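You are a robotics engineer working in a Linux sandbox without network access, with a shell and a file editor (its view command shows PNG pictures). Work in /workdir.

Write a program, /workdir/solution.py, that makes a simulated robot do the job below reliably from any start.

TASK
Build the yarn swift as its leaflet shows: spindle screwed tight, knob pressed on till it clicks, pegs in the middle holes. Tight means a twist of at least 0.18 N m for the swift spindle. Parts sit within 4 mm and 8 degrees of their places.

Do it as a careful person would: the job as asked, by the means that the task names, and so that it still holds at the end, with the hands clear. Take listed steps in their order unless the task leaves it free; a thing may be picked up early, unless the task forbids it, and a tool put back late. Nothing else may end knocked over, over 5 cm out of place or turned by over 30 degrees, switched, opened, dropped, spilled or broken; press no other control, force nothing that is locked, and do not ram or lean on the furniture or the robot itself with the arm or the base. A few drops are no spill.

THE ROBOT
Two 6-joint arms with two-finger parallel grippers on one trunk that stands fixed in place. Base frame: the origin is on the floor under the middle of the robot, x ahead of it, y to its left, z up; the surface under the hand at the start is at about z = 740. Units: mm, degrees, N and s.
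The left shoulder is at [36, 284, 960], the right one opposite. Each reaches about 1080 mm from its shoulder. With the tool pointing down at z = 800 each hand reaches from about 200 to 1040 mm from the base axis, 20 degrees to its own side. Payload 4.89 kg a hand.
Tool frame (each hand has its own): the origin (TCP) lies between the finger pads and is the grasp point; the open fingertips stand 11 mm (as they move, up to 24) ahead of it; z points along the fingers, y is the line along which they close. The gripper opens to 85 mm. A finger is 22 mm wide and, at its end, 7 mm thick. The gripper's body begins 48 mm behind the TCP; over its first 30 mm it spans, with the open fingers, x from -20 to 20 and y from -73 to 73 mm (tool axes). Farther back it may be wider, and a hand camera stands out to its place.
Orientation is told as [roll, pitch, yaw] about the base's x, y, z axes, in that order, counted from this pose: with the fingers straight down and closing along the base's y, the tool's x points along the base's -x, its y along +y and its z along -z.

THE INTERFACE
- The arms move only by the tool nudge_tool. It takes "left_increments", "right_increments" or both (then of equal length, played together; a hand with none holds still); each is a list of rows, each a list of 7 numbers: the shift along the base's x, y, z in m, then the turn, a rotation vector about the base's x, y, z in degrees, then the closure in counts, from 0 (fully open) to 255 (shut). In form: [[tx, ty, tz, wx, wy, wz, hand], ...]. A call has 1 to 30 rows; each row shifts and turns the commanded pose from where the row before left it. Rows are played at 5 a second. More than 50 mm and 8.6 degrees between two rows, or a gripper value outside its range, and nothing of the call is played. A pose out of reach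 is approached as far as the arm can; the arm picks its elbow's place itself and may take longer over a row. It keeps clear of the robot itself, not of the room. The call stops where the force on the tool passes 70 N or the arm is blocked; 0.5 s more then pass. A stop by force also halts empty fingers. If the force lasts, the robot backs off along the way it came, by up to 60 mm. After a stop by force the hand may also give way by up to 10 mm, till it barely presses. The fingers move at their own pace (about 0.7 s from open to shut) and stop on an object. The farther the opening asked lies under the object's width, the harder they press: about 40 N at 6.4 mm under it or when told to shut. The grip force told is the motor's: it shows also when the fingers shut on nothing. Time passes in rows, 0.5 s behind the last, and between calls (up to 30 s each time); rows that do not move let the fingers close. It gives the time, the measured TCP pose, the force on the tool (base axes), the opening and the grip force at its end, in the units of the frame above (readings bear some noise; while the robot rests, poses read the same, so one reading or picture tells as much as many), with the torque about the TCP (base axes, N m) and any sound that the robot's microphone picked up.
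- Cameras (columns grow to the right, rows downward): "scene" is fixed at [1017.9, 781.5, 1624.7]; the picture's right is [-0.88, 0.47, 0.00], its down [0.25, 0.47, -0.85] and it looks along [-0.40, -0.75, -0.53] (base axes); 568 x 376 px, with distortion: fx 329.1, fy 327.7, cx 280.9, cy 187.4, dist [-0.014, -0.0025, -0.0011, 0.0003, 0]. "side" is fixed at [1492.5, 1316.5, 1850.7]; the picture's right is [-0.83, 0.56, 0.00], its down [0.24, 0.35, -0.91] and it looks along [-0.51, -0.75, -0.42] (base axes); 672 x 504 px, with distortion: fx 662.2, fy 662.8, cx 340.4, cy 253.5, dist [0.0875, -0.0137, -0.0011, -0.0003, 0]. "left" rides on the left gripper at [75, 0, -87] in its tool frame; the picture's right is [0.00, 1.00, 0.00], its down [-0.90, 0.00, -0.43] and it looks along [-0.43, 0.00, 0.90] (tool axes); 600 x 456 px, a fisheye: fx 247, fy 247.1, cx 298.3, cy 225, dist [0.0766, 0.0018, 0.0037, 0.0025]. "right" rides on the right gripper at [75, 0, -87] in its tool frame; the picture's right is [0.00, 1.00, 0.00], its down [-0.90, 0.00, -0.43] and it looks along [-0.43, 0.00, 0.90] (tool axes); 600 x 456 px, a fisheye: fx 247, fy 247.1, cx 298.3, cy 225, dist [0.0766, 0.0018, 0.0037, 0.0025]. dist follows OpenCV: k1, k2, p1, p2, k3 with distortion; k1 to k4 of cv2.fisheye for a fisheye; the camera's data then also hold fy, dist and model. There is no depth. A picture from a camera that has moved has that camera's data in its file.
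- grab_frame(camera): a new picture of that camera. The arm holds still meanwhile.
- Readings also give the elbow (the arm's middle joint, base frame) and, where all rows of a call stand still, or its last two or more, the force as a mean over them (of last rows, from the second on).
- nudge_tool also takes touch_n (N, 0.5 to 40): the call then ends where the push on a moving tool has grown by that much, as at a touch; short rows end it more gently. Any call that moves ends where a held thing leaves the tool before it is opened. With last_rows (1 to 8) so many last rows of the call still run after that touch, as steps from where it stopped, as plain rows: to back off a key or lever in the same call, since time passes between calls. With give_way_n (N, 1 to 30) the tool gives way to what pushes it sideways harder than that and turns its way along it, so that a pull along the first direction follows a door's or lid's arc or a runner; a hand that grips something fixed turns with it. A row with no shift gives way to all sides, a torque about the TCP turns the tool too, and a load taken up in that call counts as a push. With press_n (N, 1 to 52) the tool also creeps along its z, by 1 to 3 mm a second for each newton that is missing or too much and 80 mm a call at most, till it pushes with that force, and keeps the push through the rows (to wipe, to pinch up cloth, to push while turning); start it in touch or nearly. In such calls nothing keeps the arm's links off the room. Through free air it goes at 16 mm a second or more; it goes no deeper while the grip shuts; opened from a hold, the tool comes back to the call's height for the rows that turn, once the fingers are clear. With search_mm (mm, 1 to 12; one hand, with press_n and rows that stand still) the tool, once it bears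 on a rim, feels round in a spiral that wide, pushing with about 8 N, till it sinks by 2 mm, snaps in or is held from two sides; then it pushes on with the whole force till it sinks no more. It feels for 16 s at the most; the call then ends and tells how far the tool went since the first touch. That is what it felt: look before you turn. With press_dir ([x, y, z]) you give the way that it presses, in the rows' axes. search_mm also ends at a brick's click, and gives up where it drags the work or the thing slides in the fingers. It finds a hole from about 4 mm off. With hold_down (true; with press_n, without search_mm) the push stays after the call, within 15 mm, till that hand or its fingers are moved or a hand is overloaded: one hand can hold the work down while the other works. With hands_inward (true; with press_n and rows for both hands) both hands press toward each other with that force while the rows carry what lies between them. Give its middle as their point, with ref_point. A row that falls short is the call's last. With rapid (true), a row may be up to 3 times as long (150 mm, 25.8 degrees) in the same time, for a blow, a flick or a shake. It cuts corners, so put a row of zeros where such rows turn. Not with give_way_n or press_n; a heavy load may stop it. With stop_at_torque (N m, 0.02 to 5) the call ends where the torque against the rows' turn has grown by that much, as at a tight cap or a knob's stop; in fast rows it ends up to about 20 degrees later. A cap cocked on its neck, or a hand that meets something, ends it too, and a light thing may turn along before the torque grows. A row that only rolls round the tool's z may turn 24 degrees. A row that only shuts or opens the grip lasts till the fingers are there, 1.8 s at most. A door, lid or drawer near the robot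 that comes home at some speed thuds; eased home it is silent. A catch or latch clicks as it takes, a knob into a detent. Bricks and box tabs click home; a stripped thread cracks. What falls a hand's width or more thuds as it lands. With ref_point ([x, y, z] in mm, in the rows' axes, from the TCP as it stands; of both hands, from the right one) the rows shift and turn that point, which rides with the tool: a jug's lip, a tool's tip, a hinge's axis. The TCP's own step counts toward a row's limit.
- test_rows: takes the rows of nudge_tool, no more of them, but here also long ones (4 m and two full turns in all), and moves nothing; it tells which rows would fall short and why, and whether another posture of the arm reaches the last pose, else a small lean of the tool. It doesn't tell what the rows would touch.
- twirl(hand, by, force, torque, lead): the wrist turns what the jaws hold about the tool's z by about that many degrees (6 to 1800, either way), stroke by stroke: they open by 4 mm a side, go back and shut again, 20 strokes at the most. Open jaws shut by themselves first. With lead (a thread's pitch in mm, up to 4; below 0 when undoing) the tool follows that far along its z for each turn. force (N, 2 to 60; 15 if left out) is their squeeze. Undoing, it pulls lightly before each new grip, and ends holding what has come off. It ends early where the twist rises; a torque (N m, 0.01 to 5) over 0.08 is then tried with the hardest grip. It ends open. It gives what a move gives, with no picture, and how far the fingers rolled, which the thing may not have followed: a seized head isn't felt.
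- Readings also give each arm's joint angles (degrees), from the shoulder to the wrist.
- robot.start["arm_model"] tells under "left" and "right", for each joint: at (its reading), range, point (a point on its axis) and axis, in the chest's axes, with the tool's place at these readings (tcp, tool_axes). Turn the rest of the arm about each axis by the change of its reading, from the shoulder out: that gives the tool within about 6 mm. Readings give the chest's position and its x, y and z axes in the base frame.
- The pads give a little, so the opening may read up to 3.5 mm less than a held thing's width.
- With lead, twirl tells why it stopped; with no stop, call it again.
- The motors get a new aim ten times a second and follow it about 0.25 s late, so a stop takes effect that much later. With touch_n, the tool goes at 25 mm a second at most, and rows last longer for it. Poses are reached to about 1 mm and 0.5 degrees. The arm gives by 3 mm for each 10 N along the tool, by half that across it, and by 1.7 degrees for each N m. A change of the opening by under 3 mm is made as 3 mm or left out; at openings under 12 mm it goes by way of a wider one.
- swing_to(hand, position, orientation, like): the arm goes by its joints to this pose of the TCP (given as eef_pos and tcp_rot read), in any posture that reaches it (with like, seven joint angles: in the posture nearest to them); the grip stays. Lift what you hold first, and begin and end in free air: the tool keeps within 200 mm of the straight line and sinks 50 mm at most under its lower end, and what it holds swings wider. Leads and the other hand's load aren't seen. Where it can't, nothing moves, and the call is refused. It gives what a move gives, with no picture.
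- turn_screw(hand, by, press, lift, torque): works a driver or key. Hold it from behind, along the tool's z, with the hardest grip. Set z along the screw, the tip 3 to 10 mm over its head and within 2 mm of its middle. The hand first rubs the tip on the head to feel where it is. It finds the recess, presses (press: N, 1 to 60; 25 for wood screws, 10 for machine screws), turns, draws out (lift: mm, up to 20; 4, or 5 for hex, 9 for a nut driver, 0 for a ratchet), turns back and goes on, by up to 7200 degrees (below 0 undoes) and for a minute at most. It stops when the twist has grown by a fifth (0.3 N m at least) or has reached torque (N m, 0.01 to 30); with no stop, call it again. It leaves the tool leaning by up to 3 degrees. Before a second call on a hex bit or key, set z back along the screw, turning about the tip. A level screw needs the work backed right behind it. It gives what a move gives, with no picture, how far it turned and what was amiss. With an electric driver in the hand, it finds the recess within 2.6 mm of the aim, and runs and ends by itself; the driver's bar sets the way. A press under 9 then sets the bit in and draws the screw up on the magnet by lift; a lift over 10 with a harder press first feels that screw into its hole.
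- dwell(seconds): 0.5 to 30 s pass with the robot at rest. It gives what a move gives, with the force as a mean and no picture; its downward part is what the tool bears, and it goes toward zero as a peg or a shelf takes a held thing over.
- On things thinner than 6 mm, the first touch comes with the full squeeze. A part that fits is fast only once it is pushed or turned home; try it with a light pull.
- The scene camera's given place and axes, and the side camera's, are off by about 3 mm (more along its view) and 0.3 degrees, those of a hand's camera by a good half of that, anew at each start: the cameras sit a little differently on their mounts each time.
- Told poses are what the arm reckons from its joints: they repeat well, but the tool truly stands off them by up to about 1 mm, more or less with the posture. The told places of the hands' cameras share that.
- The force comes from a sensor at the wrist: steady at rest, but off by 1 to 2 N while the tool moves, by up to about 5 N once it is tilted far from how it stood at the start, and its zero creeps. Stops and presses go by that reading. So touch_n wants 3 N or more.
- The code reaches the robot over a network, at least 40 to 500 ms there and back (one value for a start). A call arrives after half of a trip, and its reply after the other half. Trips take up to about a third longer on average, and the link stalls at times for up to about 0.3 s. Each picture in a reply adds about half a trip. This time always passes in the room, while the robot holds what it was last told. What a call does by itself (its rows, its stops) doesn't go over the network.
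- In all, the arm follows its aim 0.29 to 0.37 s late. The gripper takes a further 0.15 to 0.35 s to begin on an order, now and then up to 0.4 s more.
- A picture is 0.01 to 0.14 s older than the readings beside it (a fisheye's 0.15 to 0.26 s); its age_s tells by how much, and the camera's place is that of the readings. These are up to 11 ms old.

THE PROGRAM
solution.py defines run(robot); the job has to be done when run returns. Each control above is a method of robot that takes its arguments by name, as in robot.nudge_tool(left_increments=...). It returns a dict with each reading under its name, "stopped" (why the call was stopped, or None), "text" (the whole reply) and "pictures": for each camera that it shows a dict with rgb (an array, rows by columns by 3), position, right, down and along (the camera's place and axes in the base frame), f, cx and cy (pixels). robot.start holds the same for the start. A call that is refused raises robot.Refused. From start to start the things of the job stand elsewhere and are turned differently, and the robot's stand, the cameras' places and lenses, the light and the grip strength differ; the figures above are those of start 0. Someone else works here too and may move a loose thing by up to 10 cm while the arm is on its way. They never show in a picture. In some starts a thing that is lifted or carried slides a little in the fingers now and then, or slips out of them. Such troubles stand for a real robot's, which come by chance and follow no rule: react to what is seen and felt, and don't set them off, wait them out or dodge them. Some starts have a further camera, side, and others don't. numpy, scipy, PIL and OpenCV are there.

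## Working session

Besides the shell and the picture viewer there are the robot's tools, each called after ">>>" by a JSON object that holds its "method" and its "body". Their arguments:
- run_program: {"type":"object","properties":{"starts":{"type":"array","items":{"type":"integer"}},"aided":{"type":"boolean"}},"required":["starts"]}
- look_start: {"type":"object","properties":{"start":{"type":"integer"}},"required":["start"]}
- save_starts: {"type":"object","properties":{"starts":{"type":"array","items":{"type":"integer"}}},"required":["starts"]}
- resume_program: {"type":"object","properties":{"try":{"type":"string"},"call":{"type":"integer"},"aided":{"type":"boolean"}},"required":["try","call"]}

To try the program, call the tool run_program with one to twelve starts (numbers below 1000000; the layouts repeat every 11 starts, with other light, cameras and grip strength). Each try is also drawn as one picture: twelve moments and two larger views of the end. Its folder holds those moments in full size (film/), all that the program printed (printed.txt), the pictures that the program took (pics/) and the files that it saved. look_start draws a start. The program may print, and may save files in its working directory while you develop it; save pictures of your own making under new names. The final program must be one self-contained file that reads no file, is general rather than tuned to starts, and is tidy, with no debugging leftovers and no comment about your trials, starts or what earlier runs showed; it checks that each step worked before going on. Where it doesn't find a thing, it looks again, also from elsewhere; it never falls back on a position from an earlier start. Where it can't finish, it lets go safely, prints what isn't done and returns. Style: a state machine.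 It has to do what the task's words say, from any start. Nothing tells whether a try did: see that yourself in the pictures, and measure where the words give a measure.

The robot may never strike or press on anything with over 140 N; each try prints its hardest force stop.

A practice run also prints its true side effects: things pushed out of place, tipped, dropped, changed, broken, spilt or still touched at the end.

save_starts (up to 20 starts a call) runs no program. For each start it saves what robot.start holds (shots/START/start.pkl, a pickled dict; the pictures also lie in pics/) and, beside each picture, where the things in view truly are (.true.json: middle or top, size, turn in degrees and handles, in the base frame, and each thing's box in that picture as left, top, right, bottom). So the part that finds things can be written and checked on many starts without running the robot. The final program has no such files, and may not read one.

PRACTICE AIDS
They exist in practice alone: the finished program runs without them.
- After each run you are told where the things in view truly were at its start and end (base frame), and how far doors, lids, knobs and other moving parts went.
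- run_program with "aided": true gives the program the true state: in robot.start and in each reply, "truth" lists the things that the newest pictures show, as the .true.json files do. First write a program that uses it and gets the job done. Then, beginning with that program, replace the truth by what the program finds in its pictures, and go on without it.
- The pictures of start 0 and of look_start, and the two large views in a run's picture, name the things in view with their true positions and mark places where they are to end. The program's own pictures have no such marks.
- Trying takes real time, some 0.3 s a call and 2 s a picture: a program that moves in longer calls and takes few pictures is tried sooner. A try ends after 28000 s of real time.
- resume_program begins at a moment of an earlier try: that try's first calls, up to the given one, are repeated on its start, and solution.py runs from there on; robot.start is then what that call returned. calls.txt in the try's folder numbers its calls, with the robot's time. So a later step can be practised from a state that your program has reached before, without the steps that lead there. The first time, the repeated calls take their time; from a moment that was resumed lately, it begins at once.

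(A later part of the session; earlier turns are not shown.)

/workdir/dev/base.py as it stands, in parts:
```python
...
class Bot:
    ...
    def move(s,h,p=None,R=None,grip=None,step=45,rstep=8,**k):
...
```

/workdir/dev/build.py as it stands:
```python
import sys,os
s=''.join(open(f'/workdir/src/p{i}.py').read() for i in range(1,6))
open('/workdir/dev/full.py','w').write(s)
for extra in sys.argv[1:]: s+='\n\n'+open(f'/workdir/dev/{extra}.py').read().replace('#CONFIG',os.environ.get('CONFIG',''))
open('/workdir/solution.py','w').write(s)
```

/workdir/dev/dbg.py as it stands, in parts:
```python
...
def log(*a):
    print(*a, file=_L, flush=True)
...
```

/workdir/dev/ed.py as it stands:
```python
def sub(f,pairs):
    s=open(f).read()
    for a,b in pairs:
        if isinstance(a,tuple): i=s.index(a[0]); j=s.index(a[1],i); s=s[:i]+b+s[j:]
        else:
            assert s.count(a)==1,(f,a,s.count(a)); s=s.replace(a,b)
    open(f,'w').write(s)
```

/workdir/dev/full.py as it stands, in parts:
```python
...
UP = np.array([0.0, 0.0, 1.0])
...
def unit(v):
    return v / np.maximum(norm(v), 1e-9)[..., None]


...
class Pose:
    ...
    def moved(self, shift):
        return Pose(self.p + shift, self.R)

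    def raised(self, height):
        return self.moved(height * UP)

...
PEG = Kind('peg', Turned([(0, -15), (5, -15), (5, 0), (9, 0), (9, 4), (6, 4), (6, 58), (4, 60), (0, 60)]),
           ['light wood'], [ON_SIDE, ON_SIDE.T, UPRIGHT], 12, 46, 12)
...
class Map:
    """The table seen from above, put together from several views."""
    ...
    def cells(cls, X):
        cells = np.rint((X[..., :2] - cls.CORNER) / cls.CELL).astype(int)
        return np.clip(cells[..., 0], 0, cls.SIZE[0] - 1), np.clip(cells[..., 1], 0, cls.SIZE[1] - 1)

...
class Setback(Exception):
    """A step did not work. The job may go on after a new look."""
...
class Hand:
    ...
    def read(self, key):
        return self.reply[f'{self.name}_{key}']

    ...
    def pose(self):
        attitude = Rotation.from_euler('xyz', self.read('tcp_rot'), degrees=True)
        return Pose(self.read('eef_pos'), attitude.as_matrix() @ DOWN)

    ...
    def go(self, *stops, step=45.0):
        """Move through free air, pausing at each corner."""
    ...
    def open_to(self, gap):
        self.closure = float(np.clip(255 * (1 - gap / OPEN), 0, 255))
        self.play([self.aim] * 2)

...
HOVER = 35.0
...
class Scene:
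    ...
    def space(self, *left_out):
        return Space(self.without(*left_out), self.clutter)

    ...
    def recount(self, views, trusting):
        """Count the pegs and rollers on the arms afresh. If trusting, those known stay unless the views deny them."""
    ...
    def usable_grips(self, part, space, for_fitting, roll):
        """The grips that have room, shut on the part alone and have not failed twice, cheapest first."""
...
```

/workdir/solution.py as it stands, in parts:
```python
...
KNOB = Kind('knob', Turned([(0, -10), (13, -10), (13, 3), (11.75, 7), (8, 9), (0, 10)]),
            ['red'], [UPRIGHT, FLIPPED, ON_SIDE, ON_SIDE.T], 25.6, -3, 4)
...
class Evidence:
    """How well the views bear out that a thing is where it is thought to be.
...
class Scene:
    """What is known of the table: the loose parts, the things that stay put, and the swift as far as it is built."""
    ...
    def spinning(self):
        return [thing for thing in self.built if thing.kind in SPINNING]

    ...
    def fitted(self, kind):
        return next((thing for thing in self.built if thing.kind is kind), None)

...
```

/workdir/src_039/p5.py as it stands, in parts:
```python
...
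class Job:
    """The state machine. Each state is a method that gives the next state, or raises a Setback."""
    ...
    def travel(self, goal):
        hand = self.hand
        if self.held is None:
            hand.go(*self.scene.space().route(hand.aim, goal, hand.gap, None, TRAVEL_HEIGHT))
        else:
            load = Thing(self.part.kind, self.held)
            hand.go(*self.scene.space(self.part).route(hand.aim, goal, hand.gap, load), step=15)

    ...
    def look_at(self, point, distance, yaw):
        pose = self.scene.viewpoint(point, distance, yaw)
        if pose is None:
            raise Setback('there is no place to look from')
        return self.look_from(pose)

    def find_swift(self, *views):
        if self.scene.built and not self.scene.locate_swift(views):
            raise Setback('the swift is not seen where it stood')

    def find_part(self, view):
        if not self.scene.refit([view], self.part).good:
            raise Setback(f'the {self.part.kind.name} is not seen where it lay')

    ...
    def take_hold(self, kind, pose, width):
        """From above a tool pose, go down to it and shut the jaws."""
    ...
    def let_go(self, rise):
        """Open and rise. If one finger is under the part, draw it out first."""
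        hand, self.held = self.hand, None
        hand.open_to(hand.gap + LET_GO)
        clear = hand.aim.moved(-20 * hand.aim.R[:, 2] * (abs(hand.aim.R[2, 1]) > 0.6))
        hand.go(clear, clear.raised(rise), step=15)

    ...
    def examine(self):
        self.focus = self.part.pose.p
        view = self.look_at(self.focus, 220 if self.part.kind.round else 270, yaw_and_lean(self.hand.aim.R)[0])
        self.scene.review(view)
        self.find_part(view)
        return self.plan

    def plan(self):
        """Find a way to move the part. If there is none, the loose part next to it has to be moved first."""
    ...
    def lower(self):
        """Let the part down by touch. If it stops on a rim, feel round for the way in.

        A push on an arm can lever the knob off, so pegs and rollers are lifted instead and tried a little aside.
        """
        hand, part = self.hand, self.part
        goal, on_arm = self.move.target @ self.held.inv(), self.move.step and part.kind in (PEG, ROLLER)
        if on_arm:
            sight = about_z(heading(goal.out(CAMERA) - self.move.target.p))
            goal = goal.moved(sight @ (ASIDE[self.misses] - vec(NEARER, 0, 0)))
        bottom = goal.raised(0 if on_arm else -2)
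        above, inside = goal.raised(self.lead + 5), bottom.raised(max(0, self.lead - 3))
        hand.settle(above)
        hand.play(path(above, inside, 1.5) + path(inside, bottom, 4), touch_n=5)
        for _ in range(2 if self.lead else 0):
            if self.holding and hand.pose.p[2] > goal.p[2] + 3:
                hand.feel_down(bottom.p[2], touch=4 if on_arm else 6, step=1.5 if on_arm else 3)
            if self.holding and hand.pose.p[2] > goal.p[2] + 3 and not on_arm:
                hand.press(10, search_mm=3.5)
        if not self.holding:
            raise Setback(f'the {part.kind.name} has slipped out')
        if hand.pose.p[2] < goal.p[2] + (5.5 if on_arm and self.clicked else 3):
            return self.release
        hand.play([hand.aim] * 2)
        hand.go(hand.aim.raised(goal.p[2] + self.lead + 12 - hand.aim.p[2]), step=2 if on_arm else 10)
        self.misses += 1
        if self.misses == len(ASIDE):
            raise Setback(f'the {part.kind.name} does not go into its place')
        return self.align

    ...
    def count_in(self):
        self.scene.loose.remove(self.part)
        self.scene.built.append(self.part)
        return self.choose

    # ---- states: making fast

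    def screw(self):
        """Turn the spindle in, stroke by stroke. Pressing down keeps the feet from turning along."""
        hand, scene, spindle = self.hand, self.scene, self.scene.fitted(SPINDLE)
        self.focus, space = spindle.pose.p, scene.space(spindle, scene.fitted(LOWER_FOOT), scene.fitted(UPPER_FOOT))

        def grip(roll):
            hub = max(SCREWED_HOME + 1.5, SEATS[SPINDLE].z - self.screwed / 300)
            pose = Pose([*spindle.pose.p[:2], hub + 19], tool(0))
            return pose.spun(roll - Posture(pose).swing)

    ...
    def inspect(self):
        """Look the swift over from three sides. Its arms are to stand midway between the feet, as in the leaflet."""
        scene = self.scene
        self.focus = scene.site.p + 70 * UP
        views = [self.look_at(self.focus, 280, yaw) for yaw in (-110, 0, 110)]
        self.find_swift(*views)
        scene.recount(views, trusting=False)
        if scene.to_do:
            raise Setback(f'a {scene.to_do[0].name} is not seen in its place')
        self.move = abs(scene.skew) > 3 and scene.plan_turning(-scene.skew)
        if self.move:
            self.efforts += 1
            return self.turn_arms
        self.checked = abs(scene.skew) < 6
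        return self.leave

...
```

```bash
cd /workdir; cat > /tmp/e1.py <<'EOF'
exec(open('dev/ed.py').read())
sub('src/p5.py',[
("""            self.find_part(view)
            return self.choose
        scene.felt_home = part.kind
""","""            self.find_part(view)
            return self.survey if move.target is move.grip.source else self.choose
        scene.felt_home = part.kind
"""),
("""        self.scene.built.append(self.part)
        return self.choose
""","""        self.scene.built.append(self.part)
        return self.count_pegs if self.part.kind is PEG and PEG not in self.scene.to_do else self.choose

    def count_pegs(self):
        \"\"\"Setting one peg can jolt another out, so all are counted before the rollers go on.\"\"\"
        self.look_over(trusting=True)
        if PEG in self.scene.to_do:
            raise Setback('a peg is no longer in its place')
        return self.choose
"""),
("""        \"\"\"Look the swift over from three sides. Its arms are to stand midway between the feet, as in the leaflet.\"\"\"
        scene = self.scene
        self.focus = scene.site.p + 70 * UP
        views = [self.look_at(self.focus, 280, yaw) for yaw in (-110, 0, 110)]
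        self.find_swift(*views)
        scene.recount(views, trusting=False)
""","""        \"\"\"All parts are to be in their places, and the arms midway between the feet, as in the leaflet.\"\"\"
        scene = self.scene
        self.look_over(trusting=False)
"""),
("""    def find_part(self, view):
""","""    def look_over(self, trusting):
        \"\"\"Look at the swift from three sides and count its pegs and rollers.\"\"\"
        self.focus = self.scene.site.p + 70 * UP
        views = [self.look_at(self.focus, 280, yaw) for yaw in (-110, 0, 110)]
        self.find_swift(*views)
        self.scene.recount(views, trusting)

    def find_part(self, view):
"""),
])
EOF
python3 /tmp/e1.py; cat dev/dbg.py | head -120
```

```text
# ---- development wrapper
import pickle, time, traceback
np.set_printoptions(precision=1, suppress=True, linewidth=200)
_L = open('log.txt', 'w')
_snaps = []
_DROPS, _SEED = {}, 0
#CONFIG
def log(*a):
    print(*a, file=_L, flush=True)
class _Proxy:
    def __init__(s, r):
        s.rng, s.dropped, s.entered, s.decided = np.random.default_rng(_SEED + int(abs(r.start['left_eef_pos'][0]) * 10)), [], 0, -1
        s.r, s.start, s.Refused, s.n, s.truth, s.last, s.job, s.state = r, r.start, r.Refused, 0, [], r.start, None, ''
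    def nudge_tool(s, **k):
        s.n += 1
        rows = k.get('left_increments', [])
        if s.state == 'carry' and len(rows) >= 7 and s.job.move.step and s.job.held is not None and rows[0][6] == 255 and s.decided != s.entered:
            s.decided = s.entered
            name = s.job.part.kind.name
            if s.rng.random() < _DROPS.get(name, 0) and s.dropped.count(name) < (2 if name in ('peg', 'roller') else 1):
                s.dropped.append(name)
                cut = int(s.rng.integers(3, len(rows) - 2)); c = 255 * (1 - (s.last['left_finger_gap'] + 12) / OPEN)
                s.r.nudge_tool(left_increments=rows[:cut] + [r[:6] + [c] for r in rows[cut:cut + 3]]); s.n += 1
                o = s.last = dict(s.r.nudge_tool(left_increments=[[0] * 6 + [255]] * 2)); o['stopped'] = 'TEST DROP'
                log(f"      TESTDROP #{s.n} {name} row {cut}/{len(rows)} at {(Pose(o['left_eef_pos'], s.job.hand.aim.R) @ s.job.held).p}")
                return o
        o = s.last = s.r.nudge_tool(**k)
        opts = {a: b for a, b in k.items() if 'increments' not in a and a != 'press_dir'}
        extra = [l for l in o['text'].split('\n') if not l.startswith(('left_', 'right_', 'chest', 't:', 'left joints', 'right joints'))]
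        tr = {x['name']: x['yaw'] for x in o.get('truth') or []}
        if s.state == 'screw' and 'swift spindle' in tr and 'upper swift foot' in tr: extra.append(f"rel {wrap(tr['swift spindle'] - tr['upper swift foot'])} foot {tr['upper swift foot']}")
        if opts or o['stopped'] or any('heard' in l for l in extra):
            log(f"      #{s.n} {o['t']} {opts} p {vec(*o['left_eef_pos'])} F {o['left_force']} M {o['left_moment']} gap {o['left_finger_gap']} | {' / '.join(e[:110] for e in extra)}")
        return o
    def grab_frame(s, **k):
        s.n += 1
        o = s.r.grab_frame(**k)
        s.truth = o.get('truth') or s.truth
        pic = o['pictures']['left']
        _snaps.append(dict(n=s.n, state=s.state, t=s.last['t'], pic={a: b for a, b in pic.items() if a != 'rgb'}, reply={a: b for a, b in s.last.items() if a.startswith('left')}, truth=s.truth, job=_state(s.job)))
        cv2.imwrite(f'v{s.n:04d}.png', np.asarray(pic['rgb'])[:, :, ::-1]) if _KEEP else None
        return o
_KEEP = False
def _state(j):
    d = lambda ts: [(t.kind.name, t.pose.p, t.pose.R) for t in ts]
    P = lambda p: p and (p.p, p.R)
    sc = j.scene
    return dict(loose=d(sc.loose), built=d(sc.built), fixtures=d(sc.fixtures), site=P(sc.site), mount=P(j.hand.mount), held=P(j.held), clutter=sc.clutter.astype(np.float32),
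                part=sc.things.index(j.part) if j.part in sc.things else None, twists=list(j.twists), screwed=j.screwed, presses=j.presses)
_KEY = {'lower foot': 'lower', 'upper foot': 'upper', 'lower arm': 'arm', 'upper arm': 'arm', 'peg block': 'block', 'peg': 'swift peg'}
def _err(t, truth):
    c = [x for x in truth if _KEY.get(t.kind.name, t.kind.name) in x['name']]
    if not c or t.kind is LEAFLET: return ''
    mid = t.pose.out((t.shape.skin.max(0) + t.shape.skin.min(0)) / 2)
    x = min(c, key=lambda x: norm(vec(*x['centre']) - mid) + (0 if t.kind.round else abs(wrap(t.pose.yaw - x['yaw'], 180))))
    return f"err {mid - x['centre']}" + (f" yaw {wrap(t.pose.yaw - x['yaw'], 180):.1f}" if not t.kind.round else '') + f" ttilt {x.get('tilt')}"
_refit = Scene.refit
def _refit2(self, views, thing, *a):
    before = thing.pose
    e = _refit(self, views, thing, *a)
    if thing is _J.part or not e.good and len(views) > 1 or a:
        log(f"      refit {thing.kind.name} {thing.pose.p} d {thing.pose.p - before.p} w {turn_of(thing.pose.R @ before.R.T)} shown {e.shown:.1f} col {e.colour:.2f} bare {e.bare:.2f} edges {e.edges:.2f} votes {e.votes} {'' if e.good else 'BAD'} {_err(thing, _J.robot.truth)}")
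    return e
Scene.refit = _refit2
_locate = Scene.locate_swift
def _locate2(self, views):
    before = [t.pose for t in self.built]
    ok = _locate(self, views)
    for i in {0, min(4, len(before) - 1) if len(before) > 4 else 0}:
        t = self.built[i]; e = Evidence(views, t, self.things)
        log(f"      swift {t.kind.name} {t.pose.p} yaw {t.pose.yaw:.1f} d {t.pose.p - before[i].p} w {turn_of(t.pose.R @ before[i].R.T)} edges {e.edges:.2f} {'' if ok else 'BAD'} {_err(t, _J.robot.truth)}")
    return ok
Scene.locate_swift = _locate2
_detect = Scene.detect
def _detect2(self, views):
    _detect(self, views); missing = self.missing
    log('      detect: missing', [k.name for k in missing], 'clutter', len(self.clutter), [(t.kind.name, t.pose.p.round().tolist(), round(tilt(t.pose.R[:, 2]))) for t in self.fixtures + self.loose])
    return missing
Scene.detect = _detect2
def _wrap(name):
    f = getattr(Job, name)
    def g(self):
        r = self.robot; r.state = name; r.entered += 1
        log(f"#{r.n} t={r.last['t']} {name} {self.part.kind.name if self.part else ''}")
        try:
            nxt = f(self)
        except Setback as e:
            log(f'   SETBACK #{r.n} in {name}: {e}'); raise
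        finally:
            pickle.dump(_snaps, open('snaps.pkl', 'wb'))
        if name in ('plan', 'inspect') and isinstance(self.move, Turning):
            log(f'      TURNING {self.move.angle:.1f} width {self.move.grip.width} at {self.move.grip.pose.p}')
        if name == 'plan' and isinstance(self.move, Move):
            m = self.move
            log(f"      {'FIT' if m.step else 'SHIFT'} {m.grip.source.p} -> {m.target.p} width {m.grip.width:.0f} spare {m.grip.spare} lean {tilt(-m.grip.pose.R[:, 2]):.0f} roll {Posture(m.grip.pose).roll:.0f}")
        if name == 'calibrate':
            log('      mount', np.round(self.hand.mount.p, 2).tolist(), np.round(turn_of(self.hand.mount.R), 2).tolist())
        if name == 'lower' and self.held:
            log('      high', (self.hand.pose @ self.held).p - self.move.target.p)
        if name == 'pick' and self.held:
            log('      gap', self.hand.gap, 'held', self.held.p)
        return nxt
    g.__name__ = name
    setattr(Job, name, g)
for _n in 'park survey look_closer calibrate choose examine plan drag pick carry align lower release count_in screw press_knob inspect turn_arms recover leave'.split():
    _wrap(_n)
def run(robot):
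    global _J
    p = _Proxy(robot); _J = p.job = Job(p)
    try:
        _J.run()
    except Exception:
        log(traceback.format_exc()); raise
    log('END', p.last['t'], p.n)
```

```bash
cd /workdir; export OMP_NUM_THREADS=1; sed -i 's/release count_in screw/release count_in count_pegs screw/' dev/dbg.py; python3 - <<'EOF'
s=open('dev/dbg.py').read()
s=s.replace("def _wrap(name):","""_recount = Scene.recount
def _recount2(self, views, trusting):
    if self.fitted(KNOB): log('      known', [(t.kind.name, Evidence(views, t, self.things).votes) for t in self.spinning[2:]])
    _recount(self, views, trusting)
    if self.fitted(KNOB): log('      recount', [t.kind.name for t in self.spinning[2:]])
Scene.recount = _recount2
def _wrap(name):""")
open('dev/dbg.py','w').write(s)
EOF
python3 dev/build.py dbg; python3 -c "import ast;ast.parse(open('solution.py').read())"
```

```text
(no output)
```

>>> {"method": "run_program", "body": {"starts": [161], "aided": true}}

```text
start 161: the program ran to its end; ended at 1291 s after 585 calls; force stops 0; side effects: swift washer on the floor; picture: runs/045_start161/film.png
truly, at the start (base frame, mm): lower swift foot middle [766.0, -135.0, 750.0], turned 90.0 degrees; upper swift foot middle [840.0, -141.0, 750.0], turned -87.0 degrees; bearing washer middle [340.0, -240.0, 744.0], turned -149.0 degrees; swift arm middle [898.0, -137.0, 748.0], turned -93.0 degrees; swift arm middle [964.0, -128.0, 748.0], turned -97.0 degrees; swift peg middle [451.0, -102.0, 788.0], turned -174.0 degrees; yarn roller middle [382.0, -133.0, 762.0], turned -172.0 degrees; swift peg middle [456.0, -147.0, 788.0], turned -174.0 degrees; yarn roller middle [610.0, -87.0, 762.0], turned -107.0 degrees; swift peg middle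 [460.0, -192.0, 788.0], turned -174.0 degrees; yarn roller middle [683.0, -47.0, 762.0], turned -101.0 degrees; swift peg middle [465.0, -237.0, 788.0], turned -174.0 degrees; yarn roller middle [614.0, -172.0, 762.0], turned 95.0 degrees; swift spindle middle [654.0, -221.0, 755.0], turned -130.0 degrees; swift knob middle [510.0, -6.0, 750.0], turned -17.0 degrees; yarn swift leaflet middle [606.0, -442.0, 873.0], turned -178.0 degrees
truly, at the end (base frame, mm): lower swift foot middle [695.0, -38.0, 750.0], turned 45.0 degrees; upper swift foot middle [695.0, -38.0, 750.0], turned -44.0 degrees; bearing washer middle [1072.0, 12.0, 4.0], turned 152.0 degrees; swift arm middle [898.0, -137.0, 748.0], turned -93.0 degrees; swift arm middle [964.0, -128.0, 748.0], turned -97.0 degrees; swift peg middle [451.0, -102.0, 788.0], turned -174.0 degrees; yarn roller middle [382.0, -133.0, 762.0], turned -172.0 degrees; swift peg middle [456.0, -147.0, 788.0], turned -174.0 degrees; yarn roller middle [547.0, -191.0, 762.0], turned -98.0 degrees; swift peg middle [460.0, -192.0, 788.0], turned -174.0 degrees; yarn roller middle [549.0, -119.0, 762.0], turned -98.0 degrees; swift peg middle [465.0, -237.0, 788.0], turned -174.0 degrees; yarn roller middle [614.0, -172.0, 762.0], turned 95.0 degrees; swift spindle middle [695.0, -38.0, 777.0], turned -110.0 degrees; swift knob middle [510.0, -6.0, 750.0], turned -17.0 degrees; peg block middle [461.0, -197.0, 753.0], turned -174.0 degrees
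Setback: the hand did not get there: stopped in row 19 (left hand): the held thing left the tool; the commanded pose is now the measured one.
Setback: the washer is not to be seen.
Setback: the washer is no longer where it was.
Setback: there is no place to look from.
Setback: the washer is not to be seen.
Setback: the washer is not seen where it lay.
Setback: there is no place to look from.
Setback: the washer is not to be seen.
Setback: the washer is not seen where it lay.
Setback: the washer is not to be seen.
Setback: the washer is not to be seen.
Setback: the washer is not to be seen.
Setback: there is no place to look from.
Setback: the hand did not get there: out of reach.
Not done: the washer is not fitted; the lower arm is not fitted; the upper arm is not fitted; the knob is not fitted; the peg is not fitted; the roller is not fitted; the knob has not clicked.
```

```bash
cd /workdir; grep -n "washer" runs/045_start161/log.txt | cut -c1-260 | head -40
```

```text
3:      detect: missing [] clutter 1120 [('leaflet', [598.0, -349.0, 740.0], 28), ('peg block', [457.0, -197.0, 753.0], 0), ('lower arm', [894.0, -138.0, 746.0], 0), ('upper arm', [960.0, -128.0, 747.0], 180), ('upper foot', [836.0, -141.0, 749.0], 180), ('low
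5:      detect: missing [] clutter 1062 [('leaflet', [601.0, -349.0, 740.0], 28), ('peg block', [460.0, -197.0, 753.0], 0), ('lower arm', [897.0, -138.0, 748.0], 0), ('upper arm', [963.0, -128.0, 748.0], 180), ('upper foot', [839.0, -141.0, 750.0], 180), ('low
214:#247 t=479.2 examine washer
215:      refit washer [ 339.7 -239.9  744. ] d [ 0.5  0.5 -0.1] w [-0.  0. -0.] shown 1.0 col 1.00 bare 0.00 edges 0.90 votes 92  err [-0.3  0.1 -0. ] ttilt 0
216:      refit washer [ 339.7 -239.9  744. ] d [0. 0. 0.] w [-0.  0. -0.] shown 1.0 col 1.00 bare 0.00 edges 0.90 votes 92  err [-0.3  0.1 -0. ] ttilt 0
217:#251 t=486.3 plan washer
219:#251 t=486.3 pick washer
220:      refit washer [ 340.1 -240.7  743.9] d [ 0.4 -0.7 -0.1] w [-0.  0. -0.] shown 1.0 col 1.00 bare 0.00 edges 0.89 votes 91  err [ 0.1 -0.7 -0.1] ttilt 0
221:      refit washer [ 340.1 -240.7  743.9] d [ 0.  0. -0.] w [-0.  0. -0.] shown 1.0 col 1.00 bare 0.00 edges 0.89 votes 91  err [ 0.1 -0.7 -0.1] ttilt 0
223:      refit washer [ 339.5 -240.8  743.9] d [-0.5 -0.2  0.1] w [-0. -0. -0.] shown 1.0 col 0.99 bare 0.00 edges 0.75 votes 43  err [-0.5  0.2 -0.1] ttilt 0
225:#263 t=504.0 carry washer
228:#265 t=515.6 recover washer
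229:#265 t=515.6 survey washer
232:      refit washer [693.6 -38.6 780. ] d [0. 0. 0.] w [0. 0. 0.] shown 3.4 col 0.00 bare 0.00 edges 0.47 votes -13 BAD err [-378.4  -50.6  776. ] ttilt 0
233:      refit washer [693.6 -38.6 780. ] d [0. 0. 0.] w [0. 0. 0.] shown 3.5 col 0.00 bare 0.00 edges 0.46 votes -18 BAD err [-378.4  -50.6  776. ] ttilt 0
234:      detect: missing ['washer'] clutter 1058 [('leaflet', [601.0, -349.0, 740.0], 28), ('peg block', [459.0, -197.0, 753.0], 0), ('lower arm', [897.0, -137.0, 748.0], 0), ('upper arm', [962.0, -128.0, 749.0], 180), ('peg', [464.0, -236.0, 766.0], 0), ('pe
235:#284 t=538.7 look_closer washer
237:      refit washer [693.9 -38.6 780. ] d [0. 0. 0.] w [0. 0. 0.] shown 4.6 col 0.01 bare 0.00 edges 0.46 votes -9 BAD err [-378.1  -50.6  776. ] ttilt 0
238:      refit washer [693.9 -38.6 780. ] d [0. 0. 0.] w [0. 0. 0.] shown 4.6 col 0.00 bare 0.00 edges 0.47 votes 2 BAD err [-378.1  -50.6  776. ] ttilt 0
239:      detect: missing ['washer'] clutter 1028 [('leaflet', [601.0, -349.0, 740.0], 28), ('peg block', [459.0, -197.0, 753.0], 0), ('lower arm', [897.0, -138.0, 749.0], 0), ('upper arm', [962.0, -128.0, 749.0], 180), ('peg', [449.0, -102.0, 766.0], 0), ('pe
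240:#290 t=565.9 choose washer
241:   SETBACK #290 in choose: the washer is not to be seen
242:#290 t=565.9 recover washer
243:#290 t=565.9 survey washer
245:      refit washer [694.1 -39.  780. ] d [0. 0. 0.] w [0. 0. 0.] shown 2.3 col 0.01 bare 0.01 edges 0.43 votes 13 BAD err [-377.9  -51.   776. ] ttilt 0
246:      refit washer [694.1 -39.  780. ] d [0. 0. 0.] w [0. 0. 0.] shown 2.2 col 0.02 bare 0.01 edges 0.43 votes 17 BAD err [-377.9  -51.   776. ] ttilt 0
247:      detect: missing [] clutter 954 [('leaflet', [601.0, -349.0, 740.0], 28), ('peg block', [460.0, -197.0, 753.0], 0), ('lower arm', [897.0, -138.0, 748.0], 0), ('upper arm', [963.0, -129.0, 748.0], 180), ('peg', [450.0, -102.0, 766.0], 0), ('peg', [454.
248:#308 t=607.6 choose washer
249:#308 t=607.6 examine washer
250:      refit washer [ 252.  -193.7  754.7] d [0. 0. 0.] w [0. 0. 0.] shown 1.0 col 0.56 bare 0.24 edges 0.29 votes 10 BAD err [-820.  -205.7  750.7] ttilt 0
251:   SETBACK #312 in examine: the washer is no longer where it was
252:#312 t=624.7 recover washer
253:#312 t=624.7 survey washer
255:      refit washer [694.  -39.1 780. ] d [0. 0. 0.] w [0. 0. 0.] shown 1.7 col 0.01 bare 0.01 edges 0.51 votes 51 BAD err [-378.   -51.1  776. ] ttilt 0
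256:      refit washer [694.  -39.1 780. ] d [0. 0. 0.] w [0. 0. 0.] shown 1.7 col 0.01 bare 0.01 edges 0.51 votes 48 BAD err [-378.   -51.1  776. ] ttilt 0
257:      detect: missing [] clutter 1096 [('leaflet', [601.0, -349.0, 740.0], 28), ('peg block', [460.0, -197.0, 753.0], 0), ('lower arm', [897.0, -138.0, 748.0], 0), ('upper arm', [963.0, -128.0, 748.0], 180), ('peg', [459.0, -192.0, 766.0], 0), ('peg', [454
258:#330 t=650.0 choose washer
259:#330 t=650.0 examine washer
261:#330 t=650.0 recover washer
262:#330 t=650.0 survey washer
```

View /workdir/runs/045_start161/film.png

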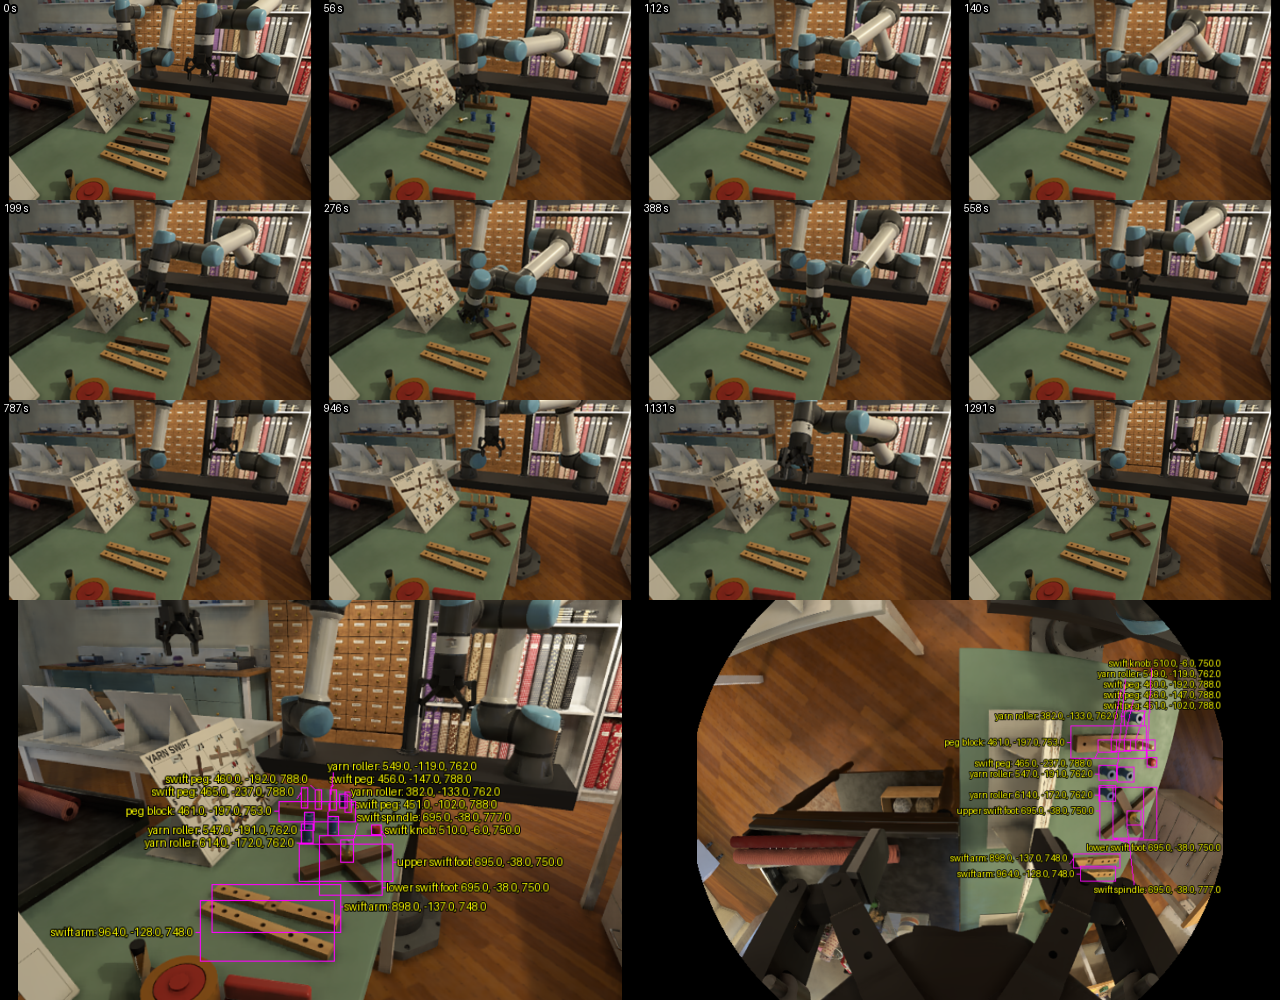

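```bash
cd /workdir; sed -n 214,229p runs/045_start161/log.txt | cut -c1-330; grep -h "held thing left" runs/0[34]*/log.txt runs/02[3-9]*/log.txt | wc -l; grep -l "on the floor" runs/*/*.txt 2>/dev/null | head; ls runs/045_start161
```

```text
#247 t=479.2 examine washer
      refit washer [ 339.7 -239.9  744. ] d [ 0.5  0.5 -0.1] w [-0.  0. -0.] shown 1.0 col 1.00 bare 0.00 edges 0.90 votes 92  err [-0.3  0.1 -0. ] ttilt 0
      refit washer [ 339.7 -239.9  744. ] d [0. 0. 0.] w [-0.  0. -0.] shown 1.0 col 1.00 bare 0.00 edges 0.90 votes 92  err [-0.3  0.1 -0. ] ttilt 0
#251 t=486.3 plan washer
      FIT [ 339.7 -239.9  744. ] -> [694.2 -39.  780. ] width 32 spare 16 lean 0 roll -4
#251 t=486.3 pick washer
      refit washer [ 340.1 -240.7  743.9] d [ 0.4 -0.7 -0.1] w [-0.  0. -0.] shown 1.0 col 1.00 bare 0.00 edges 0.89 votes 91  err [ 0.1 -0.7 -0.1] ttilt 0
      refit washer [ 340.1 -240.7  743.9] d [ 0.  0. -0.] w [-0.  0. -0.] shown 1.0 col 1.00 bare 0.00 edges 0.89 votes 91  err [ 0.1 -0.7 -0.1] ttilt 0
      #258 498.5 {'touch_n': 6} p [ 340.4 -240.6  764.6] F [-0.2, -0.1, 0.9] M [-0.02, -0.04, -0.01] gap 47.9 | 
      refit washer [ 339.5 -240.8  743.9] d [-0.5 -0.2  0.1] w [-0. -0. -0.] shown 1.0 col 0.99 bare 0.00 edges 0.75 votes 43  err [-0.5  0.2 -0.1] ttilt 0
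      gap 32.0 held [ 0.2 -0.5 21.5]
#263 t=504.0 carry washer
      #265 515.6 {} p [694.6 -38.1 860.1] F [-0.3, -0.1, 1.7] M [0.01, -0.04, 0.01] gap 0.0 | stopped in row 19 (left hand): the held thing left the tool; the commanded pose is now the measured one
   SETBACK #265 in carry: the hand did not get there: stopped in row 19 (left hand): the held thing left the tool; the commanded pose is now the measured one
#265 t=515.6 recover washer
#265 t=515.6 survey washer
45
calls.txt
film
film.png
log.txt
pics
printed.txt
snaps.pkl
solution.py
```

```bash
cd /workdir; for f in runs/0[2-4]*/log.txt; do awk -v F=$f '/^#[0-9]+ t=/{st=$3" "$4" "$5; t0=$2} /held thing left the tool/ && /^      #/{print F, st, t0, $2, substr($0, index($0," p "), 30), substr($0,index($0,"stopped in"),20)}' $f; done | sed 's/runs\///; s/\/log.txt//' | cut -c1-140
```

```text
020_start1 carry roller  t=815.0 816.7  p [697.3 -80.3 897.4] F [-0.9 stopped in row 4 (le
020_start2 carry lower arm t=374.5 376.0  p [898.1 -66.9 834. ] F [1.7, stopped in row 4 (le
020_start2 carry upper arm t=467.8 469.6  p [948.4 120.5 796.5] F [2.7, stopped in row 5 (le
020_start2 carry peg  t=634.3 637.2  p [629.6 106.4 900.4] F [-0.7 stopped in row 10 (l
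023_start104 carry knob  t=503.5 506.7  p [619.5 131.4 856.4] F [0.1, stopped in row 11 (l
024_start109 carry lower arm t=470.1 473.8  p [893.7  94.8 857.6] F [0.2, stopped in row 12 (l
025_start115 carry upper foot t=192.3 196.7  p [671.4 -44.6 812.6] F [0.3, stopped in row 15 (l
025_start117 carry peg  t=2278.6 2281.3  p [580.5 -10.1 867.1] F [-0.7 stopped in row 7 (le
025_start118 carry upper arm t=729.4 732.2  p [923.3 109.6 787.9] F [0.4, stopped in row 5 (le
025_start118 carry upper arm t=801.0 803.4  p [958.   41.6 787.6] F [0.4, stopped in row 5 (le
025_start118 carry upper arm t=868.0 870.6  p [922.7 108.7 787.1] F [0.4, stopped in row 5 (le
025_start118 lower peg  t=1501.9 1513.9  p [734.7   6.6 842.7] F [-0.2 stopped in row 3 (le
025_start119 carry spindle  t=281.8 284.5  p [ 615.6 -184.2  793.2] F [1 stopped in row 6 (le
026_start122 carry lower arm t=522.9 527.4  p [871.7  80.4 788. ] F [-0.3 stopped in row 11 (l
026_start122 carry lower arm t=594.7 599.9  p [827.4  71.1 790.6] F [-0.1 stopped in row 15 (l
026_start122 carry upper arm t=838.4 841.8  p [802.8  66.9 787.1] F [-0.3 stopped in row 6 (le
027_start130 carry lower arm t=652.2 655.2  p [823.   17.7 788. ] F [-0.3 stopped in row 9 (le
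027_start132 survey spindle  t=224.7 226.1  p [ 407.7 -232.4  872.1] F [0 stopped in row 3 (le
037_start149 carry spindle  t=247.8 250.5  p [ 401.6 -203.8  792.3] F [- stopped in row 5 (le
037_start149 survey spindle  t=250.5 251.9  p [ 401.6 -203.6  862.8] F [- stopped in row 3 (le
037_start149 carry upper arm t=724.9 728.3  p [777.3 -24.5 827.4] F [-0.5 stopped in row 10 (l
037_start149 carry upper arm t=795.9 798.6  p [753.3 -98.3 829.3] F [-0.2 stopped in row 6 (le
037_start149 carry roller  t=1263.3 1267.6  p [642.3  56.4 886.2] F [-0.4 stopped in row 14 (l
037_start151 carry roller  t=963.8 970.5  p [565.1  62.6 886.2] F [-2.6 stopped in row 29 (l
038_start151 carry roller  t=1278.2 1280.3  p [365.5  -8.1 790.4] F [-2.2 stopped in row 5 (le
038_start151 survey roller  t=1280.3 1281.5  p [365.2  -8.8 870.8] F [-2.9 stopped in row 3 (le
045_start161 carry washer  t=504.0 515.6  p [694.6 -38.1 860.1] F [-0.3 stopped in row 19 (l
```

```bash
cd /workdir; export OMP_NUM_THREADS=1; cat > /tmp/e2.py <<'EOF'
exec(open('dev/ed.py').read())
sub('src/p5.py',[
("bottom.raised(max(0, self.lead - 3))","bottom.raised(max(0, self.lead - (12 if on_arm else 3)))"),
])
sub('dev/dbg.py',[
("_DROPS, _SEED = {}, 0","_DROPS, _SEED, _EJECT = {}, 0, False"),
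("def _wrap(name):","""_count = Job.count_pegs
def _count2(self):
    if _EJECT and not hasattr(self, 'ej'):
        self.ej = True
        sc, hand = self.scene, self.hand
        peg = min(sc.spinning[2:], key=lambda t: -sc.inland[Map.cells(t.pose.p)])
        g = sc.usable_grips(peg, sc.space(peg), True, 0)[0]
        hand.open_to(g.width + g.spare); self.travel(g.pose.raised(HOVER)); self.take_hold(PEG, g.pose, g.width)
        hand.go(hand.aim.raised(20), step=3)
        hand.go(hand.aim.moved(14 * np.cross(UP, unit((peg.pose.p - sc.site.p) * (1, 1, 0)))), step=5)
        log('      TESTEJECT', peg.pose.p)
        self.let_go(45)
    return _count(self)
Job.count_pegs = _count2
def _wrap(name):"""),
])
EOF
python3 /tmp/e2.py; CONFIG="_EJECT=True" python3 dev/build.py dbg
```

```text
(no output)
```

>>> {"method": "run_program", "body": {"starts": [170,171,172,173], "aided": true}}

```text
start 170: the program ran to its end; ended at 964 s after 589 calls; force stops 0; side effects: none; picture: runs/046_start170/film.png
truly, at the start (base frame, mm): lower swift foot middle [656.0, -21.0, 750.0], turned 135.0 degrees; upper swift foot middle [805.0, 60.0, 750.0], turned 90.0 degrees; bearing washer middle [668.0, 119.0, 744.0], turned 142.0 degrees; swift arm middle [870.0, 26.0, 748.0], turned -95.0 degrees; swift arm middle [976.0, 72.0, 748.0], turned -82.0 degrees; swift peg middle [449.0, 102.0, 788.0], turned -160.0 degrees; yarn roller middle [352.0, 59.0, 762.0], turned -107.0 degrees; swift peg middle [464.0, 59.0, 788.0], turned -160.0 degrees; yarn roller middle [361.0, -11.0, 762.0], turned -160.0 degrees; swift peg middle [479.0, 17.0, 788.0], turned -160.0 degrees; yarn roller middle [365.0, -136.0, 762.0], turned -23.0 degrees; swift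 peg middle [494.0, -25.0, 788.0], turned -160.0 degrees; yarn roller middle [436.0, 180.0, 762.0], turned 40.0 degrees; swift spindle middle [472.0, -157.0, 755.0], turned 153.0 degrees; swift knob middle [609.0, 174.0, 750.0], turned -99.0 degrees; peg block middle [480.0, 12.0, 753.0], turned -160.0 degrees
truly, at the end (base frame, mm): lower swift foot middle [656.0, -32.0, 750.0], turned 150.0 degrees; upper swift foot middle [656.0, -32.0, 750.0], turned 60.0 degrees; bearing washer middle [656.0, -32.0, 780.0], turned 127.0 degrees; swift arm middle [656.0, -32.0, 792.0], turned -74.0 degrees; swift arm middle [656.0, -32.0, 792.0], turned -164.0 degrees; swift peg middle [632.0, 54.0, 822.0], turned -160.0 degrees; yarn roller middle [352.0, 59.0, 762.0], turned -107.0 degrees; swift peg middle [743.0, -7.0, 822.0], turned -160.0 degrees; yarn roller middle [361.0, -11.0, 762.0], turned -160.0 degrees; swift peg middle [764.0, -184.0, 748.0], turned -86.0 degrees; yarn roller middle [365.0, -136.0, 762.0], turned -23.0 degrees; swift peg middle [570.0, -56.0, 822.0], turned -160.0 degrees; yarn roller middle [436.0, 180.0, 762.0], turned 40.0 degrees; swift spindle middle [656.0, -32.0, 777.0], turned -32.0 degrees; swift knob middle [656.0, -32.0, 812.0], turned -114.0 degrees; peg block middle [480.0, 12.0, 753.0], turned -160.0 degrees
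Setback: the spindle is no longer where it was.
Setback: a peg is no longer in its place.
Setback: there is no way to take the peg.
Setback: there is no way to take the peg.
Setback: there is no way to take the peg.
Setback: there is no way to take the peg.
Setback: there is no way to take the peg.
Setback: there is no way to take the peg.
Setback: there is no way to take the peg.
Not done: the peg is not fitted; the roller is not fitted.

start 171: the program ran to its end; ended at 1386 s after 789 calls; force stops 0; side effects: none; picture: runs/046_start171/film.png
truly, at the start (base frame, mm): lower swift foot middle [654.0, -148.0, 750.0], turned -76.0 degrees; upper swift foot middle [813.0, -141.0, 750.0], turned 79.0 degrees; bearing washer middle [599.0, 22.0, 744.0], turned 99.0 degrees; swift arm middle [921.0, -30.0, 748.0], turned -81.0 degrees; swift arm middle [1056.0, -52.0, 748.0], turned -92.0 degrees; swift peg middle [500.0, 27.0, 788.0], turned 180.0 degrees; yarn roller middle [575.0, -159.0, 762.0], turned -69.0 degrees; swift peg middle [500.0, -18.0, 788.0], turned 180.0 degrees; yarn roller middle [652.0, 85.0, 762.0], turned 165.0 degrees; swift peg middle [500.0, -63.0, 788.0], turned 180.0 degrees; yarn roller middle [436.0, 82.0, 762.0], turned 10.0 degrees; swift peg middle [500.0, -108.0, 788.0], turned 180.0 degrees; yarn roller middle [736.0, 41.0, 762.0], turned 166.0 degrees; swift spindle middle [402.0, -208.0, 755.0], turned -164.0 degrees; swift knob middle [389.0, -25.0, 750.0], turned -177.0 degrees; yarn swift leaflet middle [632.0, -399.0, 873.0], turned -175.0 degrees
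truly, at the end (base frame, mm): lower swift foot middle [661.0, -108.0, 750.0], turned -120.0 degrees; upper swift foot middle [661.0, -108.0, 750.0], turned 150.0 degrees; bearing washer middle [661.0, -109.0, 780.0], turned 95.0 degrees; swift arm middle [661.0, -108.0, 792.0], turned -76.0 degrees; swift arm middle [661.0, -108.0, 792.0], turned 15.0 degrees; swift peg middle [640.0, -20.0, 822.0], turned -179.0 degrees; yarn roller middle [640.0, -20.0, 826.0], turned -29.0 degrees; swift peg middle [748.0, -85.0, 822.0], turned -178.0 degrees; yarn roller middle [682.0, -196.0, 826.0], turned -179.0 degrees; swift peg middle [682.0, -196.0, 822.0], turned -179.0 degrees; yarn roller middle [748.0, -84.0, 826.0], turned 34.0 degrees; swift peg middle [574.0, -131.0, 822.0], turned -46.0 degrees; yarn roller middle [574.0, -132.0, 826.0], turned 175.0 degrees; swift spindle middle [661.0, -108.0, 777.0], turned 81.0 degrees; swift knob middle [661.0, -108.0, 812.0], turned -164.0 degrees; peg block middle [500.0, -68.0, 753.0], turned 180.0 degrees
Setback: a peg is no longer in its place.
The yarn swift is built.

start 172: the program ran to its end; ended at 1320 s after 759 calls; force stops 0; side effects: none; picture: runs/046_start172/film.png
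truly, at the start (base frame, mm): lower swift foot middle [766.0, -135.0, 750.0], turned 90.0 degrees; upper swift foot middle [840.0, -141.0, 750.0], turned -88.0 degrees; bearing washer middle [340.0, -241.0, 744.0], turned -149.0 degrees; swift arm middle [898.0, -138.0, 748.0], turned -93.0 degrees; swift arm middle [964.0, -128.0, 748.0], turned -97.0 degrees; swift peg middle [451.0, -103.0, 788.0], turned -174.0 degrees; yarn roller middle [382.0, -133.0, 762.0], turned -172.0 degrees; swift peg middle [455.0, -147.0, 788.0], turned -174.0 degrees; yarn roller middle [610.0, -87.0, 762.0], turned -107.0 degrees; swift peg middle [460.0, -192.0, 788.0], turned -174.0 degrees; yarn roller middle [683.0, -47.0, 762.0], turned -101.0 degrees; swift peg middle [465.0, -237.0, 788.0], turned -174.0 degrees; yarn roller middle [614.0, -173.0, 762.0], turned 95.0 degrees; swift spindle middle [654.0, -221.0, 755.0], turned -130.0 degrees; swift knob middle [510.0, -6.0, 750.0], turned -17.0 degrees; yarn swift leaflet middle [605.0, -442.0, 873.0], turned -178.0 degrees
truly, at the end (base frame, mm): lower swift foot middle [693.0, -37.0, 750.0], turned 47.0 degrees; upper swift foot middle [693.0, -37.0, 750.0], turned -43.0 degrees; bearing washer middle [692.0, -38.0, 780.0], turned -119.0 degrees; swift arm middle [693.0, -37.0, 792.0], turned -88.0 degrees; swift arm middle [693.0, -37.0, 792.0], turned 1.0 degrees; swift peg middle [602.0, -39.0, 822.0], turned 178.0 degrees; yarn roller middle [697.0, -127.0, 826.0], turned -157.0 degrees; swift peg middle [697.0, -127.0, 822.0], turned 45.0 degrees; yarn roller middle [602.0, -39.0, 826.0], turned -83.0 degrees; swift peg middle [689.0, 52.0, 822.0], turned -146.0 degrees; yarn roller middle [783.0, -35.0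, 826.0], turned -83.0 degrees; swift peg middle [783.0, -35.0, 822.0], turned -150.0 degrees; yarn roller middle [690.0, 52.0, 826.0], turned 113.0 degrees; swift spindle middle [693.0, -37.0, 777.0], turned -110.0 degrees; swift knob middle [693.0, -37.0, 812.0], turned -17.0 degrees; peg block middle [461.0, -197.0, 753.0], turned -174.0 degrees
Setback: a peg is no longer in its place.
The yarn swift is built.

start 173: the program ran to its end; ended at 1152 s after 723 calls; force stops 0; side effects: none; picture: runs/046_start173/film.png
truly, at the start (base frame, mm): lower swift foot middle [725.0, -15.0, 750.0], turned 86.0 degrees; upper swift foot middle [804.0, 18.0, 750.0], turned -101.0 degrees; bearing washer middle [565.0, -112.0, 744.0], turned 42.0 degrees; swift arm middle [885.0, 2.0, 748.0], turned -88.0 degrees; swift arm middle [978.0, 42.0, 748.0], turned -92.0 degrees; swift peg middle [462.0, 31.0, 788.0], turned 175.0 degrees; yarn roller middle [626.0, 8.0, 762.0], turned -39.0 degrees; swift peg middle [458.0, -14.0, 788.0], turned 175.0 degrees; yarn roller middle [562.0, 28.0, 762.0], turned 178.0 degrees; swift peg middle [454.0, -59.0, 788.0], turned 175.0 degrees; yarn roller middle [496.0, 137.0, 762.0], turned 22.0 degrees; swift peg middle [450.0, -104.0, 788.0], turned 175.0 degrees; yarn roller middle [362.0, 17.0, 762.0], turned -57.0 degrees; swift spindle middle [372.0, -132.0, 755.0], turned 161.0 degrees; swift knob middle [543.0, 194.0, 750.0], turned 57.0 degrees; yarn swift leaflet middle [742.0, -257.0, 873.0], turned 179.0 degrees
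truly, at the end (base frame, mm): lower swift foot middle [735.0, 101.0, 750.0], turned 59.0 degrees; upper swift foot middle [735.0, 101.0, 750.0], turned -31.0 degrees; bearing washer middle [735.0, 101.0, 780.0], turned 56.0 degrees; swift arm middle [735.0, 101.0, 792.0], turned -75.0 degrees; swift arm middle [736.0, 101.0, 792.0], turned -165.0 degrees; swift peg middle [823.0, 124.0, 822.0], turned -166.0 degrees; yarn roller middle [712.0, 188.0, 826.0], turned -24.0 degrees; swift peg middle [649.0, 78.0, 822.0], turned -169.0 degrees; yarn roller middle [823.0, 124.0, 826.0], turned -159.0 degrees; swift peg middle [712.0, 188.0, 822.0], turned -153.0 degrees; yarn roller middle [758.0, 14.0, 826.0], turned 22.0 degrees; swift peg middle [758.0, 14.0, 822.0], turned 44.0 degrees; yarn roller middle [648.0, 78.0, 826.0], turned -38.0 degrees; swift spindle middle [735.0, 101.0, 777.0], turned 91.0 degrees; swift knob middle [735.0, 101.0, 812.0], turned 57.0 degrees; peg block middle [453.0, -64.0, 753.0], turned 175.0 degrees
Setback: the lower foot is no longer where it was.
Setback: a peg is no longer in its place.
The yarn swift is built.
```

```bash
cd /workdir; grep -n "TESTEJECT" -A22 runs/046_start170/log.txt | grep -v "^[0-9]*-      refit\|swift " | cut -c1-420; grep -h "known" runs/046_*/log.txt | cut -c1-200 | head -30
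```

```text
387:      TESTEJECT [ 679.5 -119.1  799.2]
390-      known [('peg', np.int64(119)), ('peg', np.int64(-174)), ('peg', np.int64(108)), ('peg', np.int64(128))]
396-      recount ['peg', 'peg', 'peg']
397-   SETBACK #439 in count_pegs: a peg is no longer in its place
398-#439 t=710.3 recover peg
399-#439 t=710.3 survey peg
404-      known [('peg', np.int64(229)), ('peg', np.int64(165)), ('peg', np.int64(217))]
      known [('peg', np.int64(119)), ('peg', np.int64(-174)), ('peg', np.int64(108)), ('peg', np.int64(128))]
      known [('peg', np.int64(229)), ('peg', np.int64(165)), ('peg', np.int64(217))]
      known [('peg', np.int64(113)), ('peg', np.int64(108)), ('peg', np.int64(143))]
      known [('peg', np.int64(97)), ('peg', np.int64(123)), ('peg', np.int64(148))]
      known [('peg', np.int64(216)), ('peg', np.int64(152)), ('peg', np.int64(213))]
      known [('peg', np.int64(104)), ('peg', np.int64(104)), ('peg', np.int64(104))]
      known [('peg', np.int64(121)), ('peg', np.int64(117)), ('peg', np.int64(172))]
      known [('peg', np.int64(197)), ('peg', np.int64(119)), ('peg', np.int64(191))]
      known [('peg', np.int64(-211)), ('peg', np.int64(-3)), ('peg', np.int64(92)), ('peg', np.int64(137))]
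      known [('peg', np.int64(64)), ('peg', np.int64(63)), ('peg', np.int64(10))]
      known [('peg', np.int64(56)), ('peg', np.int64(31)), ('peg', np.int64(95)), ('peg', np.int64(63))]
      known [('peg', np.int64(54)), ('peg', np.int64(48)), ('peg', np.int64(50)), ('peg', np.int64(51)), ('roller', np.int64(112)), ('roller', np.int64(204)), ('roller', np.int64(165)), ('roller', np.
      known [('peg', np.int64(38)), ('roller', np.int64(175)), ('peg', np.int64(54)), ('roller', np.int64(191)), ('peg', np.int64(53)), ('roller', np.int64(209)), ('peg', np.int64(46)), ('roller', np.
      known [('peg', np.int64(87)), ('peg', np.int64(-184)), ('peg', np.int64(116)), ('peg', np.int64(97))]
      known [('peg', np.int64(224)), ('peg', np.int64(177)), ('peg', np.int64(133))]
      known [('peg', np.int64(89)), ('peg', np.int64(87)), ('peg', np.int64(77)), ('peg', np.int64(61))]
      known [('peg', np.int64(47)), ('peg', np.int64(38)), ('peg', np.int64(53)), ('peg', np.int64(48)), ('roller', np.int64(219)), ('roller', np.int64(197)), ('roller', np.int64(185)), ('roller', np.
      known [('peg', np.int64(90)), ('peg', np.int64(72)), ('peg', np.int64(138)), ('peg', np.int64(-190))]
      known [('peg', np.int64(132)), ('peg', np.int64(121)), ('peg', np.int64(130))]
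      known [('peg', np.int64(119)), ('peg', np.int64(109)), ('peg', np.int64(72)), ('peg', np.int64(72))]
      known [('peg', np.int64(55)), ('peg', np.int64(27)), ('peg', np.int64(55)), ('peg', np.int64(53)), ('roller', np.int64(239)), ('roller', np.int64(224)), ('roller', np.int64(195)), ('roller', np.
```

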